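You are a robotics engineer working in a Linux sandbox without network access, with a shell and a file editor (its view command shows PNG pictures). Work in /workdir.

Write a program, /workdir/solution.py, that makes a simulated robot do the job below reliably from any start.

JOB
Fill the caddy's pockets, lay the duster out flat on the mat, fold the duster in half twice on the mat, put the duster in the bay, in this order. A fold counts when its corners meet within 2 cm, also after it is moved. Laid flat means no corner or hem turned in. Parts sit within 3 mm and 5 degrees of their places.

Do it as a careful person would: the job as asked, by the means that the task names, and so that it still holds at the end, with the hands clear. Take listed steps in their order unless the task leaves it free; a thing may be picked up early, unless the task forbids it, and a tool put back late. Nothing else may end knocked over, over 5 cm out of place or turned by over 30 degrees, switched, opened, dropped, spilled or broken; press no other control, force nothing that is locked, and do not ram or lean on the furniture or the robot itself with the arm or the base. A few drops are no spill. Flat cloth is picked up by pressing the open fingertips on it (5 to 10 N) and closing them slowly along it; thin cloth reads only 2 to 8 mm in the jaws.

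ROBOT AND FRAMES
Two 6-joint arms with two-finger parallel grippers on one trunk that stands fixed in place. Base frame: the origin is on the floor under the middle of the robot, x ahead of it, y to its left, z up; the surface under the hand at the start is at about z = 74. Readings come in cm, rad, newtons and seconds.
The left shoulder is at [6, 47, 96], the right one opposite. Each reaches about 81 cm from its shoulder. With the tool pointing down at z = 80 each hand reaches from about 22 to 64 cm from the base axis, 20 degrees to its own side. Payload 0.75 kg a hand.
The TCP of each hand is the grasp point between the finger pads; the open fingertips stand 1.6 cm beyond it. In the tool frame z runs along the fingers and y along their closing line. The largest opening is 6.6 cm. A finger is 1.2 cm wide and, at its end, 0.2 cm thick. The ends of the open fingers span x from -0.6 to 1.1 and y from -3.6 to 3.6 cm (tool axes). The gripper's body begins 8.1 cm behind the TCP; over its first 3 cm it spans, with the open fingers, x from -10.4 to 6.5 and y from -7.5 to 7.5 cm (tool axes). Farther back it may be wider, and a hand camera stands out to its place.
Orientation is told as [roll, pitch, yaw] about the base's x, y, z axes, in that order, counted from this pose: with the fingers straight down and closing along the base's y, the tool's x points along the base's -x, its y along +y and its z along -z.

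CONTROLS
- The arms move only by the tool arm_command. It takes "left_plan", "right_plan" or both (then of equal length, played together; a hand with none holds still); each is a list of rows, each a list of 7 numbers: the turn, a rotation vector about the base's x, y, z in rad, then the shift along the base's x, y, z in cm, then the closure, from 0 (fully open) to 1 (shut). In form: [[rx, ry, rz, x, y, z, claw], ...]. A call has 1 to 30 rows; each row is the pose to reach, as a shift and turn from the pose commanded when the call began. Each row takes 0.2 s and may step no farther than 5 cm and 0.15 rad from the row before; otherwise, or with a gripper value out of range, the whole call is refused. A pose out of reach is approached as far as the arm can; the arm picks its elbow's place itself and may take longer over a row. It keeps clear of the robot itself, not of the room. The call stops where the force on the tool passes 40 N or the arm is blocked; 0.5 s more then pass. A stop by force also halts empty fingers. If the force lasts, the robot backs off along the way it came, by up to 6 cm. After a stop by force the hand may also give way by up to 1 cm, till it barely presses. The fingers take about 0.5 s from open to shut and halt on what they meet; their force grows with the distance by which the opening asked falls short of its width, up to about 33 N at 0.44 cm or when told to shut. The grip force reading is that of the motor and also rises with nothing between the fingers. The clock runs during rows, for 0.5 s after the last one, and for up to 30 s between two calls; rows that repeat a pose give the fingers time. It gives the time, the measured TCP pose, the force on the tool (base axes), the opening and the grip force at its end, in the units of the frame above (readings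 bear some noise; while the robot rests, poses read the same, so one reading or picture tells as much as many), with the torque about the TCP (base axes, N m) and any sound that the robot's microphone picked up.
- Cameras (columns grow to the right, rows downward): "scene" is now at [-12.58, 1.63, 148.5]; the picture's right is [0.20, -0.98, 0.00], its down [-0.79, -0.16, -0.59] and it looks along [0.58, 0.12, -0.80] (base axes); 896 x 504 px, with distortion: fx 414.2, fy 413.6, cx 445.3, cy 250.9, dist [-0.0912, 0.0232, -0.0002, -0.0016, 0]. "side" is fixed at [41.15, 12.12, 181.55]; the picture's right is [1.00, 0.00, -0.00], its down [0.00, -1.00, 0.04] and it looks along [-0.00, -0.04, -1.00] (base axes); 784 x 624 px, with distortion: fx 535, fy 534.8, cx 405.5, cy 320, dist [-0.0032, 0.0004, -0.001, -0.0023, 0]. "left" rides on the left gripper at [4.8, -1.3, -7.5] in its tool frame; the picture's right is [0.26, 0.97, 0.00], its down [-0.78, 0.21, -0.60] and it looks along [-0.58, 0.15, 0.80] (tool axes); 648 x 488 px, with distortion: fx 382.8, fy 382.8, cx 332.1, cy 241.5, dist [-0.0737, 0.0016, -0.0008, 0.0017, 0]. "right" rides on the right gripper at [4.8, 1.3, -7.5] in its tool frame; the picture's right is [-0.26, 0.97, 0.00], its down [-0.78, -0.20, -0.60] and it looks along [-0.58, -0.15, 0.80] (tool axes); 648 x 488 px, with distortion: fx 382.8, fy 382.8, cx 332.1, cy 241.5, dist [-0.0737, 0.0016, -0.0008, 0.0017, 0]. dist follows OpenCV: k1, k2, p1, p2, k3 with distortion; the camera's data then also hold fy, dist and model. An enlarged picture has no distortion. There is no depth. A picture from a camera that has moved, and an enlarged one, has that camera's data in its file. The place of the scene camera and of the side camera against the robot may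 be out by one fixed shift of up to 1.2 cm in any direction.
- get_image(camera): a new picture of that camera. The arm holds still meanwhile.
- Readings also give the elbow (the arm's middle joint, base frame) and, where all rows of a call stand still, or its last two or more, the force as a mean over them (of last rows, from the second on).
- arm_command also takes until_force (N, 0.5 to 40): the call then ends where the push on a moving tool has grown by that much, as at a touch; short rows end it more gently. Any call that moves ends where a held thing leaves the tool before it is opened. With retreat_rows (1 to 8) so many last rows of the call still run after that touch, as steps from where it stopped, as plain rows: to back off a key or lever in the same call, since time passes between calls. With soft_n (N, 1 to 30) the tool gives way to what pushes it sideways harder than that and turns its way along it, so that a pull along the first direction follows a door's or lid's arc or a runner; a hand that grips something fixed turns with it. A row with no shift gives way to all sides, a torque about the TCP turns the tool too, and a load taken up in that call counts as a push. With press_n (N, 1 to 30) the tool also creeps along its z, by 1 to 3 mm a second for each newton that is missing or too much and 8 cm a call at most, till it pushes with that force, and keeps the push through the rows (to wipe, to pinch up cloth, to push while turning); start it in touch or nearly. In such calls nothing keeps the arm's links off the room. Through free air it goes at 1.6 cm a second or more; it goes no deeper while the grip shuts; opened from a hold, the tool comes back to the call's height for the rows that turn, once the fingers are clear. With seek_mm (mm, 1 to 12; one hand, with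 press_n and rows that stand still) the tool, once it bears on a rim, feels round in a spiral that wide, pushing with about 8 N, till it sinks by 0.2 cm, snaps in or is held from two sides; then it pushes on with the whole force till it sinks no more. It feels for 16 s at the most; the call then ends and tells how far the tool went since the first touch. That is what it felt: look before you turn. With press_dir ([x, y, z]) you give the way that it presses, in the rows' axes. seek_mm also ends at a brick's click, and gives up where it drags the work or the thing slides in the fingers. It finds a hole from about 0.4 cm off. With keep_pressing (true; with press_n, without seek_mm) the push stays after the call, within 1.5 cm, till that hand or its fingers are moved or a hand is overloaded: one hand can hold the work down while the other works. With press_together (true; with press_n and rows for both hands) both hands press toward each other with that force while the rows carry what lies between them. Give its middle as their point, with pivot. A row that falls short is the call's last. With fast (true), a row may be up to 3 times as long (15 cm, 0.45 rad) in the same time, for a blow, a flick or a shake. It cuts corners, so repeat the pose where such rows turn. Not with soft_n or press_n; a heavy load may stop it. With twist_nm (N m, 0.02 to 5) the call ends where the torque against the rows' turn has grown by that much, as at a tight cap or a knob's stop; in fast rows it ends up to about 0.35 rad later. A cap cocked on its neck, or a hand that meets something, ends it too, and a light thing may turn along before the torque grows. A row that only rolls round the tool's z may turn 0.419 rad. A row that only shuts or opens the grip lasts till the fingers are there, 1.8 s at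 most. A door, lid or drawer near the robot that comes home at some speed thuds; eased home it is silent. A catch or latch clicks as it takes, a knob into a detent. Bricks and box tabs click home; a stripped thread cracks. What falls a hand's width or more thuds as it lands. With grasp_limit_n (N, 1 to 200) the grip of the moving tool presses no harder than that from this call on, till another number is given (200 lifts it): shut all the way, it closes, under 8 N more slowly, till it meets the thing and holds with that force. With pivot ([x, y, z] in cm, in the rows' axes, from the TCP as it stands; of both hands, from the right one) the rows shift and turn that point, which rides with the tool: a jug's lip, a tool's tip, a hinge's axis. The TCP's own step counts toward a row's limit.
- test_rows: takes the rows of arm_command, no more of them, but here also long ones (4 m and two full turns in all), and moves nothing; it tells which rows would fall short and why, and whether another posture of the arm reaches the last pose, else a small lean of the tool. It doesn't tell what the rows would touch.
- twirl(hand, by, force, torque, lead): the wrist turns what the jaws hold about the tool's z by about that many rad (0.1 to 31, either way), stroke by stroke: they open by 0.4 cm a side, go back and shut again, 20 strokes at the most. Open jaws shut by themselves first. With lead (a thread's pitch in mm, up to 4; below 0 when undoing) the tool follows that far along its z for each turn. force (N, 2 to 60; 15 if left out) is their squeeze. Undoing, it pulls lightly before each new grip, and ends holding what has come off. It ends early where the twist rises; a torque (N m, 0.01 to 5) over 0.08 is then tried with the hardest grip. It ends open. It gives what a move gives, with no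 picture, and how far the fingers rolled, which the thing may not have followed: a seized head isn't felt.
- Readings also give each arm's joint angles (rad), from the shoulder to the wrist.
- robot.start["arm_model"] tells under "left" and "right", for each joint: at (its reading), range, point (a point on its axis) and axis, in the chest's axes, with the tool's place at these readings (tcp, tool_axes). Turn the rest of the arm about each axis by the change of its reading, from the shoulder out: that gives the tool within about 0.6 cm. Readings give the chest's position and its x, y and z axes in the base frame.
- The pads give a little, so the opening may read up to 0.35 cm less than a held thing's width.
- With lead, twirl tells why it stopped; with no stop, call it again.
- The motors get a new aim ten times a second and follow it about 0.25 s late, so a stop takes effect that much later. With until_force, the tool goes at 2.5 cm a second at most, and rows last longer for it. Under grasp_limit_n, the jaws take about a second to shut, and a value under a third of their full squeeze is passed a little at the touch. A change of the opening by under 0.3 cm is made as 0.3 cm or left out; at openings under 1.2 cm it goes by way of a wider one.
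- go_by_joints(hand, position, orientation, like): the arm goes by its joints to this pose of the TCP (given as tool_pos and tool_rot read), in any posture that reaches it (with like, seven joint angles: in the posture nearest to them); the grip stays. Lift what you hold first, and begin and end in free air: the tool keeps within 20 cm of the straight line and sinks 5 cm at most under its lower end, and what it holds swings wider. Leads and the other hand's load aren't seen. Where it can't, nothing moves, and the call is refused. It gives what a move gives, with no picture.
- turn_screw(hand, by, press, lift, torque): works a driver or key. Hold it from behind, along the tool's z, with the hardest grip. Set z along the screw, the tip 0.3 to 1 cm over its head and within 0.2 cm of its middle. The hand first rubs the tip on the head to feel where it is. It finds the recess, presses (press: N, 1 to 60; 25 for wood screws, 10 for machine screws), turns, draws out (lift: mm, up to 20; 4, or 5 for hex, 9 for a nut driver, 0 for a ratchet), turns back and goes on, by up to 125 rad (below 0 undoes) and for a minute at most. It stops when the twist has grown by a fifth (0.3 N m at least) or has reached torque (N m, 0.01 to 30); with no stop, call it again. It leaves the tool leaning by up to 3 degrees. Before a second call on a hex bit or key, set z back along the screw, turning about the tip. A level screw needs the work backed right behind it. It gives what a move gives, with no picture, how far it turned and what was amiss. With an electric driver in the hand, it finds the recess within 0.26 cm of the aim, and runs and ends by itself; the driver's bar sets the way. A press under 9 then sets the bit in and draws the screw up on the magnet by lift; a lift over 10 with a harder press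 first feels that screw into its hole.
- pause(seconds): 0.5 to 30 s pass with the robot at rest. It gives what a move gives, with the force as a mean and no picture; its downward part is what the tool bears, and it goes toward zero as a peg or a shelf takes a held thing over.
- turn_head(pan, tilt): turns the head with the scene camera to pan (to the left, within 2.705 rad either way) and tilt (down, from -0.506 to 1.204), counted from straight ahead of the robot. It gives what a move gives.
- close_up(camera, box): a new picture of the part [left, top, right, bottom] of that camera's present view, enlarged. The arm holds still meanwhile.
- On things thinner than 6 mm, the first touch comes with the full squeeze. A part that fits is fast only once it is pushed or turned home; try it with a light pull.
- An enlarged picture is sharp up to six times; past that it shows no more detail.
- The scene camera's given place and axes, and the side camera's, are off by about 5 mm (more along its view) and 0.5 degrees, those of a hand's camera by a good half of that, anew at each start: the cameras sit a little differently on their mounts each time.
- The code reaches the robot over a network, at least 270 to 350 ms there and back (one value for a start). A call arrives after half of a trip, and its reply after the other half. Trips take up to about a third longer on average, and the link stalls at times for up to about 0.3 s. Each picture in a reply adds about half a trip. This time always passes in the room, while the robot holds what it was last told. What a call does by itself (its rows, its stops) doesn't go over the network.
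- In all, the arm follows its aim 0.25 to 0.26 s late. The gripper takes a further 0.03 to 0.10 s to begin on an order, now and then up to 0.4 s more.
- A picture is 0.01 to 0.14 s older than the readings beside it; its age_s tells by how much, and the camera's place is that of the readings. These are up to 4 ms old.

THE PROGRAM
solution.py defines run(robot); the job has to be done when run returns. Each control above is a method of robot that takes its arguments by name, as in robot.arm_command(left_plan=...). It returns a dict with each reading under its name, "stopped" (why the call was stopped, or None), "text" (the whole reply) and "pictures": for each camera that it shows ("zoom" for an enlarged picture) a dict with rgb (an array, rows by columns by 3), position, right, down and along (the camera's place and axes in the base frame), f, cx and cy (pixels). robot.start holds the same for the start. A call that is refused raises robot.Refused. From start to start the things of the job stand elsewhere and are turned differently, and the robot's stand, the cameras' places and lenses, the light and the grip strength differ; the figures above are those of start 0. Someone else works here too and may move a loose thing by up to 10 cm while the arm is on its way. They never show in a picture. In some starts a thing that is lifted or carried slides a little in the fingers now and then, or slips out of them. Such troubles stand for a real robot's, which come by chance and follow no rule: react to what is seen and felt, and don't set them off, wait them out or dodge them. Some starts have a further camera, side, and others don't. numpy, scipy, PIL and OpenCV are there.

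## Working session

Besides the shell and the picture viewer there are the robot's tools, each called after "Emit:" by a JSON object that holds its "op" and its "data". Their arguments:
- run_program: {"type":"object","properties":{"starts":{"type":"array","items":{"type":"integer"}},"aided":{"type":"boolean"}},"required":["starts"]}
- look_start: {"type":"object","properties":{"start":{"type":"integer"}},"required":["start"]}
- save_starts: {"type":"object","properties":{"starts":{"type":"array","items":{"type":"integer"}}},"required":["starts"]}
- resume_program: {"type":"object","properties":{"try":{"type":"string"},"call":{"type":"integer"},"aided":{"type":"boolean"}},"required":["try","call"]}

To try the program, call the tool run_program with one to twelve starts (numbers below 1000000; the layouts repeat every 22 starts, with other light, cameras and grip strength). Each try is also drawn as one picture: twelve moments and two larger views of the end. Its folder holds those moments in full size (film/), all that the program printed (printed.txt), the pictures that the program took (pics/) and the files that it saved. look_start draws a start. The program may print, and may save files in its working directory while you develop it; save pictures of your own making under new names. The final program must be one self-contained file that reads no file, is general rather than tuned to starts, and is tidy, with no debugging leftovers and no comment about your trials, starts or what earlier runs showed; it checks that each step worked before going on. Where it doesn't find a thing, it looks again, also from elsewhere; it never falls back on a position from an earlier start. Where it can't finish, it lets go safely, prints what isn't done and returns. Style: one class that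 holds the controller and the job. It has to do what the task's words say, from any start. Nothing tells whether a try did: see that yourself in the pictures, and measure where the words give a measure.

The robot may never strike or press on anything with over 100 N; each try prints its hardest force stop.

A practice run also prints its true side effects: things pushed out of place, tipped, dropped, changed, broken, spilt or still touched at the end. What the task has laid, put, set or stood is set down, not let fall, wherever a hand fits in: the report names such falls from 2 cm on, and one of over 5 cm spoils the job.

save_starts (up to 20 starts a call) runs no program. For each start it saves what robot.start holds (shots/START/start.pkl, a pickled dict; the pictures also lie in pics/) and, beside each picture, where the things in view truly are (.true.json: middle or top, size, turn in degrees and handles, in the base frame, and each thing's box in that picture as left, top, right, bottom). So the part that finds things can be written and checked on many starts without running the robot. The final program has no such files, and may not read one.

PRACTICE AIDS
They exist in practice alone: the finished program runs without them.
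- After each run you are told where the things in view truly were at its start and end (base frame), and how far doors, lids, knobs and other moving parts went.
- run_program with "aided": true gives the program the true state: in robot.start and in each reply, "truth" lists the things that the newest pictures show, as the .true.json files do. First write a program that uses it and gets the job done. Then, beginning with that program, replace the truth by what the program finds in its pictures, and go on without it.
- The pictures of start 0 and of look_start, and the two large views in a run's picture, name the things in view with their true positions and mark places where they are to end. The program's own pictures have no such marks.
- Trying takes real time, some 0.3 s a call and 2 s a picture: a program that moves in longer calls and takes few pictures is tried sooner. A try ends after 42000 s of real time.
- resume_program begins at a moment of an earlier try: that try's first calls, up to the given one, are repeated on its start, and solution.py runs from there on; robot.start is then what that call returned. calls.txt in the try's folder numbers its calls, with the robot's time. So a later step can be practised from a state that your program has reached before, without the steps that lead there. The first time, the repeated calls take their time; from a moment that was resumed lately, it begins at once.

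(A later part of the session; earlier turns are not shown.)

```bash
cd /workdir; cat src/f_duster.py
```

```text
    # ------------------------------------------------------------ handling cloth

    first_force, hem_along, ridge_bias, fold_bias = 4, 3.3, 0.1, {LEFT: 0.17, RIGHT: 0.17}
    bites = ((1.3, 1.3, 4), (8.5, 2.2, 3))
    lay_path = ((14, 11.5, 0), (8, 9.5, 0), (1.5, 4.5, 0), (0, 3.2, 0), (0, 1.0, 0))

    def tip(self, hand):
        place, axes = self.pose(hand)
        return place + tip_offset(axes)

    def is_clear(self, place, axes, gap):
        """Whether the gripper keeps off the table, the robot's deck and the back of the bench."""
        points = body(place, axes, gap)
        x, height = points[:, 0], points[:, 2] - TABLE
        base = min(norm(points[:, :2] - arm.shoulder[:2]).min() for arm in self.arms.values())
        return not (np.any(height[16:] < 0.7) or np.any((x < 18.3) & (height < 9.5)) or base < 11.8
                    or np.any((x > self.mat.centre[0] + 22 + 0.3 * height) & (height < 28)))

    def stance(self, hand, spot, yaw, lean=0.0, gap=4.5, roll=0.0):
        """A pose with the fingertips at the spot, leaning as near to the given angle as can be."""
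        blocks = [block for block in self.blocks() if block[2] > FLOOR]
        for tried in sorted(np.arange(-0.5, 0.78, 0.06), key=lambda angle: abs(angle - lean)):
            pose = tip_pose(spot, tool_axes(yaw, tried, roll))
            if reaches(self.arms[hand], *pose) and self.is_clear(*pose, gap) and clearance(body(*pose, gap), blocks) > 0.8:
                return pose
        return None

    def reaching(self, hand, spot, height, axes, ahead=(1.0, 0.0)):
        """A pose with the fingertips at the spot. As far as need be, they tip ahead or away from the shoulder."""
        spot = at_height(spot, height)
        out = unit((spot - self.arms[hand].shoulder)[:2])
        twist = wrap(heading(out) - heading(-across(axes[:2, 1])))
        for short, (tip, tilt, share) in product(np.arange(0, 30, 1.5), WAYS_TO_REACH):
            tipped = turn(level(-tilt * across(out))) @ turn(level(-tip * across(ahead))) @ about_z(share * twist) @ axes
            pose = tip_pose(spot - level(short * out), tipped)
            if reaches(self.arms[hand], *pose) and self.is_clear(*pose, 0.0):
                return pose
        return self.goal(hand)

    def carry(self, paths, speed=14.0, **options):
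        """Lead the fingertips through waypoints (spot, height, axes)."""
        return self.travel({hand: [self.reaching(hand, *point) for point in path] for hand, path in paths.items()},
                           speed=speed, **options)

    def lay_down(self, paths, speed=14.0):
        """Carry the fingertips down through waypoints, making up on the way for how high they really are."""
        for points in zip(*paths.values()):
            poses = {hand: self.reaching(hand, *point) for hand, point in zip(paths, points)}
            self.travel({hand: [(place + (self.goal(hand)[0] - self.pose(hand)[0]) * UP, axes)]
                         for hand, (place, axes) in poses.items()}, speed=speed)

    def correct(self, poses, deeper=0.0):
        """Add what the tools lack of these poses to their command."""
        paths = {}
        for hand, (place, axes) in poses.items():
            now, goal = self.pose(hand), self.goal(hand)
            paths[hand] = [(goal[0] + place - now[0] - deeper * UP, axes @ now[1].T @ goal[1])]
        self.travel(paths, speed=6, rest=1)

    def come_down(self, poses, gap, clear=8.0):
        """Bring open fingers over these poses, and gently down into them."""
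        paths = {}
        for hand, (place, axes) in poses.items():
            start = self.goal(hand)[0]
            paths[hand] = [(np.r_[start[:2], max(start[2], place[2] + clear)],), (place + clear * UP, axes, gap),
                           (place + 1.5 * UP,)]
        self.travel(paths, rest=1)
        self.correct(poses, -0.6)
        self.correct(poses)

    def gather(self, slides, stride=0.65, lead=0, **options):
        """Shut the fingers slowly along the cloth, while each hand slides as given, so many rows ahead of them."""
        paths = {}
        for hand, slide in slides.items():
            place, gap = self.goal(hand)[0], self.gap[hand]
            steps = [gap] * (4 if options else 1) + list(np.arange(gap - stride, 1.58, -stride)) + [1.3, 0.55, 0.0]
            paths[hand] = [(place + slide * (1 - later / gap), None, step)
                           for step, later in zip(steps, steps[lead:] + [0.0] * lead)]
        if not self.travel(paths, **options):
            self.travel({hand: [(None, None, 0.0)] for hand in slides}, rest=2)

    def holds_cloth(self, hand):
        return self.opening(hand) > 0.08

    def holds_four_plies(self, hand):
        return 0.28 < self.opening(hand) < 0.66

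    def take_up(self, hands):
        """Raise a pinch a little, and grip anew where the fingers have jammed short of full force."""
        low = {hand: self.pose(hand)[0] for hand in hands}
        self.travel({hand: [(self.goal(hand)[0] + 2.8 * UP,)] for hand in hands}, speed=8, rest=1)
        for hand in hands:
            self.aim[hand][0][2] = self.reading(hand)[0][2] + 0.7
        for _ in range(3):
            weak = [hand for hand in hands if self.holds_cloth(hand) and self.state[hand + "_grasp_force"] < 12]
            if not weak:
                break
            self.travel({hand: [(low[hand] + 0.3 * UP,), (), (None, None, 1.3), (None, None, 0.0), self.goal(hand)]
                         for hand in weak}, rest=1)

    def pinch(self, poses, gap=4.5, inward=None):
        """Press the open fingertips on the cloth and pinch it up. True if every hand has it.

        Of two hands, each keeps its inner finger still, so that they don't pull against one another.
        A hand that comes up empty tries again, harder, and a little nearer to the inward point.
        """
        middle, empty = np.mean([place for place, _ in poses.values()], 0), dict(poses)
        for force in (self.first_force, 7, 9):
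            self.come_down(empty, gap)
            self.gather({hand: level(axes[:, 1]) * (axes[:, 1] @ unit(level(middle - place))) * (gap / 2 - 0.1)
                         for hand, (place, axes) in empty.items()}, **pressing(force))
            self.take_up(empty)
            empty = {hand: (place if inward is None else place + level(unit(inward - place[:2])), axes)
                     for hand, (place, axes) in empty.items() if not self.holds_cloth(hand)}
            if not empty:
                break
        return all(map(self.holds_cloth, poses))

    def straddle(self, poses, gap=5.0, clear=6.0):
        """Shut the fingers on what stands up between them, without pressing on the cloth below."""
        self.come_down(poses, gap, clear)
        self.gather({hand: 0.0 for hand in poses})
        self.take_up(poses)

    def raise_ridge(self, hand, spot, yaw, gap, force):
        """Rest the wide-open fingers on the cloth and narrow them to this gap, so that a ridge is left standing."""
        pose = self.stance(hand, at_height(spot, 0.4), yaw, gap=WIDE_GAP)
        if pose is None:
            return False
        self.come_down({hand: pose}, WIDE_GAP, 5.0)
        steps = np.r_[[WIDE_GAP] * 3, np.linspace(WIDE_GAP, gap, 8)]
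        self.travel({hand: [(None, None, step) for step in steps]}, rest=1, **pressing(force))
        self.aim[hand] = self.reading(hand)
        self.travel({hand: [(pose[0] + 0.8 * UP,), (pose[0] + 1.5 * UP, None, gap + 2), (pose[0] + 7 * UP,)]}, speed=9)
        return True

    def draw_along(self, hand, spot, shift, floor=0.0):
        """Press the shut fingers on the cloth and draw it along as it lies. False if that is out of reach."""
        shoulder = self.arms[hand].shoulder[:2]
        farthest = max((spot, spot + shift), key=lambda point: norm(point - shoulder))
        pose = self.stance(hand, at_height(farthest, floor + 0.4), heading(farthest - shoulder), gap=0.0)
        if pose is None:
            return False
        self.come_down({hand: (pose[0] + level(spot - farthest), pose[1])}, 0.0, 5.0)
        self.travel({hand: [(), (), (), (self.goal(hand)[0] + level(shift + 0.4 * unit(shift)),)]},
                    speed=7, rest=1, **pressing(3))
        self.aim[hand] = self.reading(hand)
        self.park(hand)
        return True

    def swivel(self, start, end, angle):
        """Press the open fingers on folded cloth and turn it as it lies, while they go from start to end."""
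        hand = min(SIDE, key=lambda hand: norm(np.array([start, end]) - self.arms[hand].shoulder[:2]).max())
        out = start - self.arms[hand].shoulder[:2]
        nearer = np.clip(norm(out) - 55.8, 0, 3) * unit(out)
        start, end = start - nearer, end - about_z(angle)[:2, :2] @ nearer
        self.come_down({hand: tip_pose(at_height(start, 0.4), tool_axes(heading(out) - angle / 2))}, WIDE_GAP, 5.0)
        place, axes = self.goal(hand)
        path = [(place + level(part * (end - start)), about_z(part * angle) @ axes) for part in np.linspace(0.25, 1, 4)]
        self.travel({hand: [(), (), (), *path]}, speed=5, rest=1, **pressing(3))
        self.aim[hand] = self.reading(hand)
        self.park(hand)

    def quarter_turn(self, shape, way, centre):
        """Turn folded cloth by a quarter, to the left if the way is 1, and bring it to this centre. Its new shape."""
        angle = way * np.pi / 2 - shape.yaw
        for _ in range(5):
            step, yaw = np.clip(1.12 * angle, -1, 1), shape.yaw
            self.swivel(shape.centre, centre, step)
            shape = self.see_shape()
            if shape is None:
                break
            angle -= 0.7 * step + wrap(shape.yaw - yaw - 0.7 * step, np.pi / 2)
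            if abs(angle) < 0.2 and norm(shape.centre - centre) < 2.2:
                return shape
        return None

    def smooth_out(self, sweeps, further=0.0):
        """Set pinches down and open the fingers along the cloth, so that it lies flat again."""
        self.correct({hand: (self.pose(hand)[0] + (TABLE + 0.15 - self.tip(hand)[2]) * UP, self.pose(hand)[1])
                      for hand in sweeps}, 0.3)
        self.travel({hand: [(self.goal(hand)[0] + level(sweep), None, 4.5)] for hand, sweep in sweeps.items()}, rows=4, rest=1)
        if further:
            self.travel({hand: [(self.goal(hand)[0] + [0, further * SIDE[hand], 0],)] for hand in sweeps}, speed=6, rest=1)
        self.park(*sweeps)

    def put_back(self, *hands):
        self.smooth_out({hand: np.zeros(2) for hand in hands})

    def let_go(self, hands, sweep):
        """Open the fingers and draw them out of a crease, tipping it over."""
        paths = {}
        for hand in hands:
            place = self.goal(hand)[0]
            paths[hand] = [(None, None, 2.0), (place + 1.3 * UP,), (place + np.r_[sweep, 1.8], None, 3.0),
                           (place + np.r_[1.2 * sweep, 7],)]
        self.travel(paths, speed=8)
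        self.park(*hands)

    # ------------------------------------------------------------ opening the duster

    def see_duster(self):
        """The duster's outline and shape from an enlarged picture, looking round for it if need be."""
        bench, region = square(self.mat.centre, [25, 62]), square(self.work_centre(False), [25, 30])
        for _ in range(3):
            duster = find_duster(self.scene(at_height(region, 0.0)), bench)
            if duster and duster.whole:
                break
            duster = find_duster(self.scene(), bench)
            if duster:
                region = square(duster.centre, 27)
        return duster

    def work_centre(self, on_mat=True):
        """The place for the open duster that both arms reach best: wholly on the mat, or anywhere near it."""
        room = np.full(2, MAT_HALF - CLOTH / 2 - 1.5) if on_mat else np.array([5.5, 14.0])
        return np.clip([43.5, 0.0], self.mat.centre - room, self.mat.centre + room)

    def pinch_near(self, hand, duster, tip, yaw, lean=0.0, within=1.5, room=0.95):
        """The best pinch at a tip of the outline, with both fingertips this far on the cloth, and its cost."""
        offsets = np.mgrid[-7:7.1:0.35, -7:7.1:0.35].reshape(2, -1).T
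        middles = tip.spot + offsets[depth_in(duster.outline, tip.spot + offsets) > room + 0.3]
        parallax = np.clip(4 * tip.rough - 0.6, 0, 1.5) * unit(tip.spot - duster.view.place[:2])
        options = []
        for change in np.linspace(-within, within, 13):
            ends = square([0, 0], [0.6, 2.1], yaw + change)
            depth = depth_in(duster.outline, middles + np.vstack([ends, ends + parallax])[:, None]).min(0)
            costs = norm(middles - tip.spot) + 6 * np.maximum(room - depth, 0)
            if len(costs):
                options.append((costs.min() + 3 * abs(change) / (1 + within), middles[costs.argmin()], yaw + change))
        for cost, middle, facing in sorted(options, key=lambda option: option[0]):
            pose = self.stance(hand, at_height(middle, 0.3), facing, lean)
            if pose:
                return Bag(pose=pose, cost=cost)
        return None

    def pinch_pair(self, duster, tips, **options):
        """Pinches for both hands at two tips, or None. They close along their line if there is room for it."""
        line = np.pi / 2 + wrap(heading(tips[LEFT].spot - tips[RIGHT].spot) - np.pi / 2)
        if abs(line - np.pi / 2) > 1.9:
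            return None
        for facing, lean in ((False, 0.0), (True, 0.3), (True, 0.7)):
            grips = {hand: self.pinch_near(hand, duster, tips[hand], line - np.pi * ((hand == LEFT) if facing else 0.5),
                                           lean, **options) for hand in SIDE}
            if all(grips.values()):
                left, right = (grip.pose for grip in grips.values())
                if cdist(body(*left, 4.5), body(*right, 4.5)).min() > 3 and (facing or norm(left[0] - right[0]) > 21):
                    return Bag(poses={LEFT: left, RIGHT: right}, facing=facing, costs=[grip.cost for grip in grips.values()])
        return None

    def hem_pinches(self, duster, shape):
        """Pinches on the near hem of a duster that is mostly open, just in from its corners, or None."""
        if duster.area < 0.76 * CLOTH ** 2 or shape.skew > 0.35 or shape.sides[1] < CLOTH - 3:
            return None
        tips = {}
        for hand, corner in ((LEFT, 1), (RIGHT, 2)):
            along = unit(shape.corners[3 - corner] - shape.corners[corner])
            axes = np.array([along, SIDE[hand] * across(along)])
            near = duster.outline[norm(duster.outline - shape.corners[corner]) < shape.blunt[corner] + 3]
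            tips[hand] = Bag(spot=((near @ axes.T).min(0) + [self.hem_along, 1.1]) @ axes, rough=0.0)
        return self.pinch_pair(duster, tips, within=0.4, room=0.3)

    def best_pair(self, duster, tips, whim):
        """The best two-handed pass that the arms can make, or None. With some whim it isn't always the same."""
        pairs = [(pair_merit(duster, a, b) + whim * self.dice.random(), a, b)
< truncated lines 267-334 >
...def trail(self, duster, hand, pose):
        """Hang the duster from one pinch, so that it untwists, and trail it across the bench."""
        if not self.pinch({hand: pose}, inward=duster.centre):
            self.park(hand)
            return
        start, end = self.work_centre(False) + {LEFT: [[1, -16], [-6, 22]], RIGHT: [[11, 14], [-10, -12]]}[hand]
        axes = tool_axes(heading(start - self.arms[hand].shoulder[:2]))
        self.carry({hand: [(self.tip(hand), 15.0, pose[1]), ((self.tip(hand)[:2] + start) / 2, 36.0, axes),
                           (start, 36.0, axes)]}, speed=16)
        self.lay_down({hand: [(start + part * (end - start), height, axes)
                              for part, height in ((0.5, 19.0), (0.9, 4.5), (1.0, 1.5))]})
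        self.smooth_out({hand: 1.5 * unit(end - start)})
        self.laid = [end, end]

    def bend_back(self, shape, corner):
        """Grip a corner that stands up by its faces and bend it the other way, so that it stays flat."""
        inward, options = bisector(shape, corner), []
        spot = shape.corners[corner] + 1.9 * inward
        for hand, side in product(SIDE, (1, -1)):
            yaw, shoulder = heading(side * across(inward)), self.arms[hand].shoulder[:2]
            pose, twist = self.stance(hand, at_height(spot, 0.45), yaw, gap=5.0), abs(wrap(yaw - heading(spot - shoulder)))
            if pose and twist < 2.2:
                options.append((twist + 3 * abs(pose[1][2, 0]) + 0.05 * norm(spot + 12 * inward - shoulder), hand, pose))
        if not options:
            return False
        _, hand, pose = min(options, key=itemgetter(0))
        self.straddle({hand: pose})
        if not self.holds_cloth(hand):
            self.park(hand)
            return True
        for stroke in (((2, 6), (8, 6), (12, 2), (13, 0.7)), ((9, 5), (3, 4.5), (-0.5, 2), (-0.5, 0.8))):
            points = [(spot + reach * inward, height, pose[1]) for reach, height in stroke]
            self.carry({hand: points[:-1]}, speed=12)
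            self.lay_down({hand: points[-1:]}, 6)
        self.let_go([hand], -1.5 * inward)
        return True

    def open_further(self, duster, passes):
        """One pass toward a flat duster, chosen by how it lies and by the passes before it. Its kind.

        A corner or hem that is tucked under stays so until the duster has been turned over.
        """
        shape, kinds = duster.shape, [kind for kind, _ in passes]
        corner = standing_corner(duster, shape)
        if corner is not None and "bend" not in kinds[-1:] and self.bend_back(shape, corner):
            return "bend"
        circling = len(kinds) >= 9 and "rough" not in kinds[-9:]
        hold = None if circling or self.laid is None else self.hem_pinches(duster, shape)
        if hold:
            trailing = cdist(shape.corners, np.linspace(*self.laid, 20)).min(1) > 15
            tucked = np.any(shape.blunt[trailing] > 1.15) and kinds[-1:] != ["turn"]
            turning = tucked or [kind for kind in kinds if kind != "bend"][-2:] == ["hem", "hem"]
            self.spread(duster, hold, 1 if turning else -1, not turning)
            return "turn" if turning else "hem"
        areas = [area for _, area in passes[-3:]]
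        stuck = len(areas) == 3 and duster.area < min(areas[0] + 20, 0.7 * CLOTH ** 2) and "trail" not in kinds[-3:]
        tips = outline_tips(duster, self.laid)
        hold = None if stuck or self.laid is None else self.best_pair(duster, tips, 0.1 * min(kinds[-3:].count("rough"), 2))
        if hold:
            self.spread(duster, hold, hold.way, False)
            return "rough"
        single = self.best_single(duster, tips)
        if single:
            self.trail(duster, *single)
        return "trail"

    def draw_onto_mat(self, shape):
        """Draw the flat duster to its place by a spot near its leading hem, chosen so that it ends square."""
        rim = square([0, 0], CLOTH / 2 - 2.3)
        options = []
        for home in np.linspace(rim, np.roll(rim, -1, 0), 6, endpoint=False).reshape(-1, 2):
            arm = about_z(shape.yaw)[:2, :2] @ home
            shift = self.work_centre() + home - shape.centre - arm
            yaw = shape.yaw + across(arm) @ shift / (arm @ arm + 125 + norm(shift) * norm(arm) / 2)
            options.append((10 * abs(yaw) - 3 * unit(arm) @ unit(shift), shape.centre + arm, shift))
        return any(self.draw_along(LEFT if spot[1] + shift[1] / 2 > 0 else RIGHT, spot, shift)
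                   for _, spot, shift in sorted(options, key=itemgetter(0))[:6])

    def lay_flat(self):
        """Open the duster pass by pass till it lies flat on the mat. The pinches for its first fold, or None."""
        passes, draws = [], 0
        while self.has_time():
            duster = self.see_duster()
            if duster is None:
                return None
            if is_flat(duster.shape):
                poses = self.first_fold_pinches(duster.shape)
                if poses:
                    return poses
                draws += 1
                if draws % 4 and self.draw_onto_mat(duster.shape):
                    continue
            passes.append((self.open_further(duster, passes), duster.area))
        return None

    def has_time(self):
        return self.state["t"] < TIME_LIMIT

    # ------------------------------------------------------------ folding

    def is_on_mat(self, shape):
        return bool(np.abs((shape.corners - self.mat.centre) @ about_z(self.mat.yaw)[:2, :2]).max() < MAT_HALF + 0.5)

    def first_fold_pinches(self, shape):
        """Pinches at both ends of the flat duster's middle line, or None if it doesn't lie right."""
        if not self.is_on_mat(shape) or abs(shape.yaw) > 0.35:
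            return None
        ends = {LEFT: shape.corners[:2].mean(0), RIGHT: shape.corners[2:].mean(0)}
        line = heading(ends[LEFT] - ends[RIGHT])
        spots = {hand: ends[hand] - 2.2 * SIDE[hand] * toward(line) - self.fold_bias[hand] * across(toward(line)) for hand in SIDE}
        poses = {hand: self.stance(hand, at_height(spots[hand], 0.3), line - np.pi * (hand == LEFT), 0.3) for hand in SIDE}
        return poses if all(poses.values()) else None

    def lay_folded(self, hold, end, path):
        """Draw the hanging halves toward the robot and down, through (distance from the end, height, roll)."""
        for back, height, roll in path:
            self.lay_down(self.apart(hold, [(end + [back, 0], height)], roll), 10)
        self.let_go(SIDE, np.array([-3.5, 0]))
        self.laid = [end + [0, side * hold.width / 2] for side in (1, -1)]

    def fold_lengthwise(self, poses):
        """Hang the duster from its middle line and lay it down with the crease toward the robot."""
        if not self.pinch(poses):
            self.put_back(*SIDE)
            return
        hold, end = Bag(facing=True), np.array([max(self.mat.centre[0] - 14, 34.0), self.work_centre()[1]])
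        self.hang_between(hold, end + [19, 0], 15.5, speed=10, rest=3)
        self.lay_folded(hold, end, self.lay_path)

    def mat_hand(self):
        return LEFT if self.mat.centre[1] > 0 else RIGHT

    def strip_centre(self):
        """The place on the mat for the strip lying along x: as near between the arms as a hand can turn it."""
        hand, x = self.mat_hand(), max(self.mat.centre[0] - 2.4, 41.0)
        shoulder = self.arms[hand].shoulder
        nearest = abs(shoulder[1]) - np.sqrt(56.5 ** 2 - (x - shoulder[0]) ** 2)
        return np.array([x, SIDE[hand] * max(abs(self.mat.centre[1]) - 9.5, nearest)])

    def grip_across(self, strip):
        """Take the strip, which lies along x, by its middle line. True if both hands have both its layers.

        Only at the crease does a pinch raise both layers. So a ridge is begun there and carried on
        toward the open side, and then the hands take it by its ends.
        """
        ends = {LEFT: strip.corners[:2].mean(0), RIGHT: strip.corners[2:].mean(0)}
        line, near = heading(ends[LEFT] - ends[RIGHT]), self.mat_hand()
        yaws = {hand: line - np.pi * (hand == LEFT) for hand in SIDE}
        ends = {hand: ends[hand] - self.ridge_bias * across(toward(line)) for hand in SIDE}
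        raised = all(self.raise_ridge(near, ends[near] + inward * toward(yaws[near]), yaws[near], gap, force)
                     for inward, gap, force in self.bites)
        self.park(near)
        if not raised:
            return False
        loose = list(SIDE)
        for open_side, aside, gap, clear in ((2.4, 0.0, 5.0, 6.0), (3.4, 0.8, 3.6, 1.5), (2.4, -0.8, 3.6, 1.5)):
            self.travel({hand: [(None, None, gap)] for hand in loose})
            spots = {hand: ends[hand] + about_z(yaws[hand])[:2, :2] @ [1.7 if hand == near else open_side, aside]
                     for hand in loose}
            self.straddle({hand: tip_pose(at_height(spots[hand], 0.75), tool_axes(yaws[hand], 0.75)) for hand in loose},
                          gap, clear)
            loose = [hand for hand in SIDE if not self.holds_four_plies(hand)]
            if not loose:
                return True
        self.put_back(*SIDE)
        return False

    def fold_across(self):
        """Hang the strip from its middle line and lay it down with the new crease toward the robot."""
        hold, end = Bag(facing=True), np.array([34.0, np.clip(0, self.mat.centre[1] - 9.5, self.mat.centre[1] + 9.5)])
        self.hang_between(hold, end + [20, 0], 15.5, speed=10, rest=3)
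        self.lay_folded(hold, end, ((19, 12.8, 0.2), (11, 10.8, 0.3), (3.5, 1.5, 0.16), (0, 1.2, 0.08)))

    def see_shape(self):
        duster = self.see_duster()
        return duster and duster.shape

    def fold_strip(self, strip):
        """Turn the strip so that both hands reach across it, and fold it in half. The shape that it then has."""
        shape = self.quarter_turn(strip, -SIDE[self.mat_hand()], self.strip_centre())
        for _ in range(3):
            if not (shape and has_shape(shape, CLOTH - 1, CLOTH / 2, 3.5)):
                break
            if self.grip_across(shape):
                self.fold_across()
            shape = self.see_shape()
        return shape

    def fold_twice(self):
        """Lay the duster flat and fold it, beginning anew where a fold goes wrong. The packet's shape, or None."""
        for poses in iter(self.lay_flat, None):
            self.fold_lengthwise(poses)
            shape = self.see_shape()
            if shape and is_strip(shape) and self.is_on_mat(shape):
                shape = self.fold_strip(shape)
                if shape and is_packet(shape) and self.is_on_mat(shape):
                    return shape
        return None

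    # ------------------------------------------------------------ stowing

    def bay_centre(self):
        return placed(self.caddy, [BAY_MIDDLE, 0, 0])[:2]

    def scoop(self, packet):
        """Grip the packet at its last crease: one finger pins it while the other slides in. True with all layers."""
        gap, inward = 4.1, across(toward(packet.yaw))
        pose = self.stance(RIGHT, at_height(packet.corners[2:].mean(0) + 0.75 * inward, 0.4), packet.yaw, gap=gap, roll=0.05)
        if pose is None:
            return False
        self.come_down({RIGHT: pose}, gap, 5.0)
        self.gather({RIGHT: level(gap / 2 * inward)}, 0.5, 1, **pressing(3))
        self.take_up([RIGHT])
        if self.opening(RIGHT) < 0.28:
            self.lay_down({RIGHT: [(self.tip(RIGHT), 1.2, pose[1])]}, 6)
            self.let_go([RIGHT], -2.0 * inward)
            return False
        return True

    def lay_in_bay(self, packet):
        """Lead the packet low over the bench, so that its layers keep together, and into the bay."""
        yaw, start = heading(self.caddy[1][:, 0]), self.tip(RIGHT)[:2]
        end, back = self.bay_centre() + about_z(yaw)[:2, :2] @ [0.6, -5.7], across(toward(yaw))
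        self.carry({RIGHT: [(start + [0.2 * (end[0] - start[0]), -3], 4.0, tool_axes(packet.yaw, 0.0, 0.3), back),
                            ([end[0], max(start[1] - 14, end[1] + 25)], 6.0, tool_axes(yaw, 0.0, 0.6), back)]}, speed=10)
        self.lay_down({RIGHT: [(end + before * back, height, tool_axes(yaw, 0.0, 0.6), back)
                               for before, height in ((20, 7.0), (8, 7.0), (2.5, 4.6), (0, 1.7))]}, 9)
        self.let_go([RIGHT], -2.0 * back)

    def see_in_bay(self):
        """The duster in the bay as the hand's camera shows it between the fingers, or None."""
        bay, yaw = self.bay_centre(), heading(self.caddy[1][:, 0])
        self.move(RIGHT, *self.viewpoint(RIGHT, bay, (-13.5, -3, 33)), FULL_GAP, speed=22, rest=3)
        return find_duster(self.glance(RIGHT), square(bay + toward(yaw), BAY_HALF + 2, yaw), FLOOR + 0.4)

    def is_stowed(self):
        """Whether the folded duster lies within the bay. One that touches a wall is drawn to the middle first."""
        for over in (-0.4, 0.0, 0.5):
            duster = self.see_in_bay()
            if not (duster and is_packet(duster.shape)):
                break
            if (np.abs((duster.outline - self.bay_centre()) @ self.caddy[1][:2, :2]) - BAY_HALF).max() < over:
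                return True
            self.draw_along(RIGHT, duster.centre, self.bay_centre() - duster.centre, FLOOR)
        return False

    def stow(self, shape):
        """Turn the packet's last crease toward the caddy and put it in the bay. True once it lies there."""
        shape = self.quarter_turn(shape, 1, np.minimum(self.strip_centre(), [44.0, 6.5]))
        for _ in range(4):
            if not (shape and is_packet(shape)):
                break
            if self.locate_caddy() and self.scoop(shape):
                self.lay_in_bay(shape)
                stowed = self.is_stowed()
                self.park(RIGHT)
                if stowed:
                    return True
            shape = self.see_shape()
        return False

    # ------------------------------------------------------------ the whole job

    def prepare(self):
        """Level the scene camera and calibrate both arms on the mat."""
        self.park(LEFT, RIGHT)
        if not self.find_table():
            return False
        for hand in (RIGHT, LEFT):
            calibrated = self.calibrate(hand)
            self.park(hand)
            if not calibrated:
                return False
        return True

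    def work(self):
        """Do the steps in their order, and tell what is left undone."""
        if not self.prepare():
            return ["all of the job: the mat wasn't seen well enough"]
        undone_steps = [] if self.fill_caddy() else ["filling the caddy's pockets"]
        if self.caddy is None:
            return ["all of the job: the caddy wasn't found"]
        for packet in iter(self.fold_twice, None):
            if self.stow(packet):
                return undone_steps
        return undone_steps + ["laying the duster flat, folding it and putting it in the bay"]
```

```bash
cd /workdir; sed -n 262,338p src/f_duster.py; cat dev/u1.py dev/v1.py dev/v2.py
```

```text
        return self.pinch_pair(duster, tips, within=0.4, room=0.3)

    def best_pair(self, duster, tips, whim):
        """The best two-handed pass that the arms can make, or None. With some whim it isn't always the same."""
        pairs = [(pair_merit(duster, a, b) + whim * self.dice.random(), a, b)
                 for a, b in permutations(tips, 2) if norm(a.spot - b.spot) > 14]
        best = None
        for merit, a, b in sorted(pairs, key=lambda pair: -pair[0])[:24]:
            hold = self.pinch_pair(duster, {LEFT: a, RIGHT: b}) if best is None or merit > best.merit else None
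            if hold:
                hold.merit = merit - 0.02 * sum(max(cost - 3.5, 0) for cost in hold.costs)
                hold.way = np.sign((duster.centre - a.spot) @ across(a.spot - b.spot))
                if best is None or hold.merit > best.merit:
                    best = hold
        return best

    def best_single(self, duster, tips):
        """The tip that is most likely a corner, as a hand and its pinch."""
        for tip in sorted(tips, key=lambda tip: -tip.odds - 0.02 * norm(tip.spot - duster.centre)):
            for hand in SIDE:
                grip = self.pinch_near(hand, duster, tip, heading(tip.spot - self.arms[hand].shoulder[:2]))
                if grip:
                    return hand, grip.pose
        return None

    def apart(self, hold, lines, roll=0.0):
        """Waypoints for both hands at the ends of level lines (centre, height, and heading if not along y)."""
        paths, lean = {hand: [] for hand in SIDE}, float(np.interp(hold.width, [12, 22], [0.75, 0.3]))
        for (centre, height, *line), hand in product(lines, SIDE):
            line = line[0] if line else np.pi / 2
            axes = tool_axes(line - np.pi * (hand == LEFT), lean) if hold.facing else tool_axes(line - np.pi / 2)
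            paths[hand].append((centre + SIDE[hand] * hold.width / 2 * toward(line), height, about_y(-roll) @ axes))
        return paths

    def hand_span(self):
        return float(norm(self.tip(LEFT) - self.tip(RIGHT)))

    def hang_between(self, hold, centre, height, **options):
        """Lift what both hands hold, and swing it square to the robot."""
        left, right = self.tip(LEFT)[:2], self.tip(RIGHT)[:2]
        start, twist = (left + right) / 2, wrap(heading(left - right) - np.pi / 2)
        hold.width = self.hand_span() + 0.8
        self.carry(self.apart(hold, [(start + part ** 2 * (centre - start), part * height, np.pi / 2 + twist * (1 - part ** 2))
                                     for part in np.linspace(0.25, 1, 4)]), **options)

    def pull_taut(self, hold, centre, height):
        """Draw the hands apart till the cloth holds them back."""
        while hold.width < 42 and hold.width - self.hand_span() < 1.7 and all(map(self.holds_cloth, SIDE)):
            hold.width += 2.0
            self.carry(self.apart(hold, [(centre, height)]), rest=1)
        hold.width = self.hand_span() + 0.8

    def spread(self, duster, hold, way, on_mat):
        """Hang the duster between both hands and lay it down, moving this way along x."""
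        if not self.pinch(hold.poses, 4.5 if hold.facing else 4.3, duster.centre):
            self.put_back(*SIDE)
            return
        way = np.array([way, 0])
        self.hang_between(hold, self.work_centre(False) - 8 * way, 30.0)
        self.pull_taut(hold, self.work_centre(False) - 8 * way, 30.0)
        end = self.work_centre(on_mat) + (CLOTH / 2 - (6.0 if hold.facing else 1.8)) * way
        end[1] = max(end[1], self.mat.centre[1] - 25 + hold.width / 2)
        self.laid = [end + [0, side * hold.width / 2] for side in (1, -1)]
        self.carry(self.apart(hold, [(end - 31 * way, 28.0)]), rest=3)
        self.lay_down(self.apart(hold, [(end - 17 * way, 15.0), (end - 4.5 * way, 4.2)]))
        hold.width -= 0.0 if hold.facing else min(2.4, hold.width - 17.5)
        self.lay_down(self.apart(hold, [(end, 1.0)]))
        if hold.facing:
            self.smooth_out({hand: 2.6 * way for hand in SIDE})
        else:
            self.smooth_out({hand: 0.8 * way + [0, 2 * SIDE[hand]] for hand in SIDE}, 1.5)

    def trail(self, duster, hand, pose):
        """Hang the duster from one pinch, so that it untwists, and trail it across the bench."""
        if not self.pinch({hand: pose}, inward=duster.centre):
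            self.park(hand)
            return
from pa import *
import traceback
seen_strip=job.is_strip; job.is_strip=lambda sh: sh.ok
LAY={'A':CaddyJob.lay_path,'B':((18,12,.25),(10.5,10,.4),(3,1.5,.3),(0,1.2,.2))}
BITE={'A':CaddyJob.bites,'B':((1.3,0.,4),(9.,0.,3))}
class U(P3):
    limit=6500; k1=0; k2=0; plan={}; far=None; done=False
    def has_time(s): return time.time()-s.t0<s.limit
    def corners(s): return s.to_table(s.truth['duster']['own_corners'])
    def spread_of(s): C=s.corners(); return norm(C[:,None]-C[None]).max()
    def err1(s,tag):
        C=s.corners(); E=[C[b]-C[a] for a,b in zip(s.far,s.near)]; s.log[-1]['err']=(tag,s.far,s.near); s.dump(); s.note('ERR',tag,*E,'top %.1f'%(s.truth['duster']['top_z']-74)); return max(map(norm,E))
    def err4(s,tag):
        "layers bottom to top, from the bottom one"
        C=s.corners(); o=C[s.order[0]]; s.log[-1]['err']=(tag,s.far,s.near); s.log[-1]['order']=s.order; s.dump()
        s.note('ERR',tag,'max %.1f'%s.spread_of(),'top %.1f'%(s.truth['duster']['top_z']-74),*[(C[k]-o)[:2] for k in s.order[1:]])
    def pic(s,tag,c,h=0.):
        s.tag='probe '+tag; s.scene(np.vstack([box(c,15,0.),box(c,11,h+1)])); s.err4(tag); s.tag=None
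    def mid(s): return (s.tip(L)+s.tip(R_))[:2]/2
    def pinch(s,poses,*a,**k):
        ok=super().pinch(poses,*a,**k)
        if not ok: s.note('MISSED')
        return ok
    def open_further(s,d,passes): k=super().open_further(d,passes); s.note('PASS',k); return k
    def draw_along(s,h,spot,shift,*a):
        ok=super().draw_along(h,spot,shift,*a); s.note('PASS',h,spot-s.mat.centre,shift,'draw' if ok else 'nodraw'); return ok
    def fold_lengthwise(s,poses):
        v='AB'[s.k1%2]; s.k1+=1; s.lay_path=LAY[v]; s.note('FOLD1',v); C=s.corners(); o=np.argsort(-C[:,0]); s.far=sorted(o[:2],key=lambda k:-C[k,1]); s.near=sorted(o[2:],key=lambda k:-C[k,1])
        a,b=(1,0) if s.mat_hand()==L else (0,1); s.order=[s.far[a],s.near[a],s.near[b],s.far[b]]
        super().fold_lengthwise(poses); s.pending='fold1'
    pending=None
    def see_shape(s):
        sh=super().see_shape(); tag,s.pending=s.pending,None
        if tag=='fold1':
            e=s.err1(tag); s.note('  strip %.1f'%e,sh and (seen_strip(sh),s.is_on_mat(sh)))
            if sh: sh.ok=e<2.1 and has_shape(sh,CLOTH/2,CLOTH,2.2)
        elif tag: s.err4(tag)
        if tag=='fold2':
            s.note('  packet',sh and (is_packet(sh),s.is_on_mat(sh))); s.on_mat=s.spread_of()
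            if s.spread_of()<7: s.hand_look(sh.centre,tag)
            if s.spread_of()>3 and is_packet(sh): s.note('  REJECTED by truth'); sh.stray=9
        return sh
    def hand_look(s,c,tag):
        h=s.mat_hand(); s.move(h,*s.viewpoint(h,c,(-13.5,3*SIDE[h],33)),FULL_GAP,speed=22,rest=3); s.tag='pkh '+tag; e=find_duster(s.glance(h),square(c,13),.4); s.tag=None; s.err4('hand'); s.park(h)
        if e: s.note('  hand',e.shape.sides,e.shape.blunt,'%.2f %.2f'%(e.shape.stray,e.shape.skew))
    def swivel(s,*a): s.note('swivel',*a); super().swivel(*a); s.pending='turned'
    def straddle(s,P,*a):
        if a and a[0]==5: s.pic('ridge',np.mean([p for p,_ in P.values()],0))
        super().straddle(P,*a)
        if a: s.pic('held',s.mid()); s.tag='hand held'; s.grab(R_ if s.mat_hand()==L else L); s.tag=None
    def grip_across(s,sh):
        v='AB'[s.k2%2]; s.k2+=1; s.bites=BITE[v]; s.note('FOLD2',v); ok=super().grip_across(sh); s.note('  GRIP',ok); s.pending='nogrip'; return ok
    def hang_between(s,hold,c,z,**k):
        super().hang_between(hold,c,z,**k)
        if hold.width<14 and z<16: s.pic('hang',c,12.); s.note('   H',s.tip(R_)[2]-s.corners()[s.order,2],'width %.1f'%hold.width)
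    def fold_across(s): super().fold_across(); s.pending='fold2'
    def scoop(s,p):
        ok=super().scoop(p); s.note('SCOOP',ok); s.pic('scoop',p.centre); s.pending='after scoop'; return ok
    def see_in_bay(s):
        s.tag='bay'; d=super().see_in_bay(); s.tag=None; s.err4('bay')
        if d: s.note('  bay',d.shape.sides,d.shape.blunt,'%.2f %.2f'%(d.shape.stray,d.shape.skew),is_packet(d.shape),d.centre-s.bay_centre(),'%.0f'%np.degrees(d.shape.yaw),'over %.1f'%(np.abs((d.outline-s.bay_centre())@s.caddy[1][:2,:2])-BAY_HALF).max(),'true',np.array(s.truth['duster']['centre'][:2])-s.truth['bay']['top'][:2] if 'bay' in s.truth else '')
        return d
    def cycle(s):
        for bad in range(3):
            try:
                for p in iter(s.fold_twice,None):
                    ok=s.stow(p); s.pic('end',s.bay_centre()); s.note('RESULT',ok,'mat %.1f bay %.1f'%(s.on_mat,s.spread_of()))
                break
            except Exception:
                traceback.print_exc(file=s.out); s.out.flush(); s.travel({h:[(None,None,4.)] for h in SIDE}); s.park(*SIDE)
        s.note('END')
STARTS=[0,1,3,5,6,7,8,9,10,13,14,16]
def main(j):
    k=STARTS.index(int(start_no())); j.k1=k%2; j.k2=k//2%2
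    setup(j); j.note('PARTS',j.fill_caddy()); j.cycle()
def test(j):
    j.restore('/workdir/runs/052_start9/s227.pkl'); j.n=0; j.log=[]
    for k in('first_force','hem_along','limit','fold_bias'): vars(j).pop(k,None)
    j.limit=900; j.cycle()
from u1 import *
class V(U):
    def spans(s,tag,c=None):
        C=s.corners()[s.order]; c=C.mean(0)[:2] if c is None else c
        s.pic(tag,c); s.note('   spans outer %.1f inner %.1f'%(norm(C[0]-C[3]),norm(C[1]-C[2])))
    def arch(s,sh,wide=5.4,narrow=3.1,force=3):
        v=across(toward(sh.yaw)); c=sh.corners.mean(0)
        P={h:s.stance(h,at_height(c+SIDE[h]*wide*v,.4),sh.yaw,gap=0.,roll=-.62*SIDE[h]) for h in SIDE}
        s.come_down(P,0.,5.); t0={h:s.tip(h)[:2] for h in SIDE}
        s.travel({h:[(),(),(),(s.goal(h)[0]-level(SIDE[h]*(wide-narrow+.4)*v),)] for h in SIDE},speed=3,rest=2,**pressing(force))
        s.note('  tips',[t0[h]-c for h in SIDE],[s.tip(h)[:2]-c for h in SIDE]); m=(s.tip(L)+s.tip(R_))[:2]/2
        for h in SIDE: s.aim[h]=s.reading(h)
        s.travel({h:[(s.goal(h)[0]+2*UP+level(SIDE[h]*1.0*v),),(s.goal(h)[0]+9*UP+level(SIDE[h]*9*v),)] for h in SIDE},speed=12)
        s.spans('arch',m); return m
    def turn_astride(s,m,yaw,end,angle,gap=WIDE_GAP):
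        h=s.mat_hand(); back=-1.5*toward(yaw)
        s.come_down({h:tip_pose(at_height(m+back,.4),tool_axes(yaw))},gap,6.)
        place,axes=s.goal(h)
        path=[(place+level(p*(end-m)+about_z(p*angle)[:2,:2]@back-back),about_z(p*angle)@axes) for p in np.linspace(0,1,7)[1:]]
        s.travel({h:[(),(),(),*path]},speed=5,rest=1,**pressing(3))
        s.note('  end tip',s.tip(h)); s.aim[h]=s.reading(h); s.park(h)
    def take_ridge(s,sh,z=1.4,gap=5.5):
        ends={L:sh.corners[:2].mean(0),R_:sh.corners[2:].mean(0)}; line=heading(ends[L]-ends[R_]); near=s.mat_hand()
        yaws={h:line-np.pi*(h==L) for h in SIDE}
        s.straddle({h:tip_pose(at_height(ends[h]+(1.9 if h==near else 2.4)*toward(yaws[h]),z),tool_axes(yaws[h],.75)) for h in SIDE},gap,6.)
        s.spans('held',s.mid())
    def lay2(s,H=None,path=((19,-.3,.2),(11,-2.4,.3),(3.5,1.5,.16),(0,1.2,.08))):
        hold,end=Bag(facing=True),np.array([34.,np.clip(0,s.mat.centre[1]-8.5,s.mat.centre[1]+8.5)])
        s.hang_between(hold,end+[20,0],15.5,speed=10,rest=3); H=H or s.tip(R_)[2]-s.corners()[:,2].mean()
        s.lay_folded(hold,end,[(b,z+H*(z<0),r) for b,z,r in path]); s.pending='free'; return s.see_shape()
def state(j,run,n):
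    j.restore(f'/workdir/runs/{run}/s{n}.pkl'); j.n=0; j.log=[]; j.pending=None
    for k in('first_force','hem_along','limit','fold_bias','lay_path','bites'): vars(j).pop(k,None)
    return j.see_shape()
def main(j):
    sh=state(j,'080_start13',214); m=j.arch(sh); j.park(*SIDE)
    j.turn_astride(m,sh.yaw,j.strip_centre(),1.08*(-SIDE[j.mat_hand()]*np.pi/2-sh.yaw)); j.spans('turned',j.strip_centre())
    sh=j.see_shape(); j.take_ridge(sh); j.lay2()
from v1 import *
class V2(V):
    def swivel(s,*a): CaddyJob.swivel(s,*a)
    def clasp(s,h,edge,yaw,pin=2.8,gap=4.1):
        inward=-SIDE[h]*across(toward(yaw))
        pose=s.stance(h,at_height(edge+(pin-gap/2)*inward,.4),yaw,gap=gap,roll=-.05*SIDE[h])
        s.come_down({h:pose},gap,5.); s.gather({h:level(gap/2*inward)},.5,1,**pressing(3))
        s.note('  clasped',s.tip(h),s.opening(h),s.state[h+'_grasp_force'],'meant',edge+pin*inward)
        s.aim[h]=s.reading(h)
        s.lay_down({h:[(s.tip(h)[:2],1.,tool_axes(yaw,0.,-r*SIDE[h])) for r in(.35,.75)]},8)
        s.note('  rolled',s.tip(h),s.opening(h),s.state[h+'_grasp_force'])
    def sides(s,c,z,width,tip=0.,yaw=0.,roll=.75):
        return {h:[(c+SIDE[h]*width/2*across(toward(yaw)),z,about_y(-tip)@tool_axes(yaw,0.,-roll*SIDE[h]))] for h in SIDE}
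def main(j):
    sh=state(j,'080_start13',214); sh=j.quarter_turn(sh,1,j.strip_centre()); j.save('sw.pkl')
    ends={L:sh.corners[:2].mean(0),R_:sh.corners[2:].mean(0)}; yaw=heading(ends[L]-ends[R_])-np.pi/2; c=sh.corners.mean(0)
    j.spans('turned'); j.clasp(L,ends[L],yaw,3.); j.spans('one'); j.clasp(R_,ends[R_],yaw,2.6); j.spans('two')
    w=j.hand_span()+1.; top=np.array([53.,-3.]); m=j.mid()
    for p in(.3,.6,1.): j.carry(j.sides(m+p*p*(top-m),15.5*p,w,yaw=yaw*(1-p)),speed=10,rest=3*(p==1))
    j.pic('hang',top,12.); j.note('   H',j.tip(R_)[2]-j.corners()[j.order,2],j.hand_span(),j.opening(L),j.opening(R_)); H=j.tip(R_)[2]-j.corners()[:,2].mean()
    j.tag='hand hang'; j.grab(L); j.tag=None
    for x,z,t in((52,H-.3,.1),(45,H-2.4,.3),(37.5,2.,.3),(34,1.5,.3)): j.lay_down(j.sides(np.array([x,-3.]),z,w,t),10)
    j.pic('down',[40,-3])
    j.travel({h:[(None,None,1.6),(),(j.goal(h)[0]+[0,4*SIDE[h],1.],),(j.goal(h)[0]+[0,6*SIDE[h],7.],)] for h in SIDE},speed=9); j.park(*SIDE)
    j.pic('free',[40,-3]); j.hand_look(np.array([41.,-3]),'free')
```

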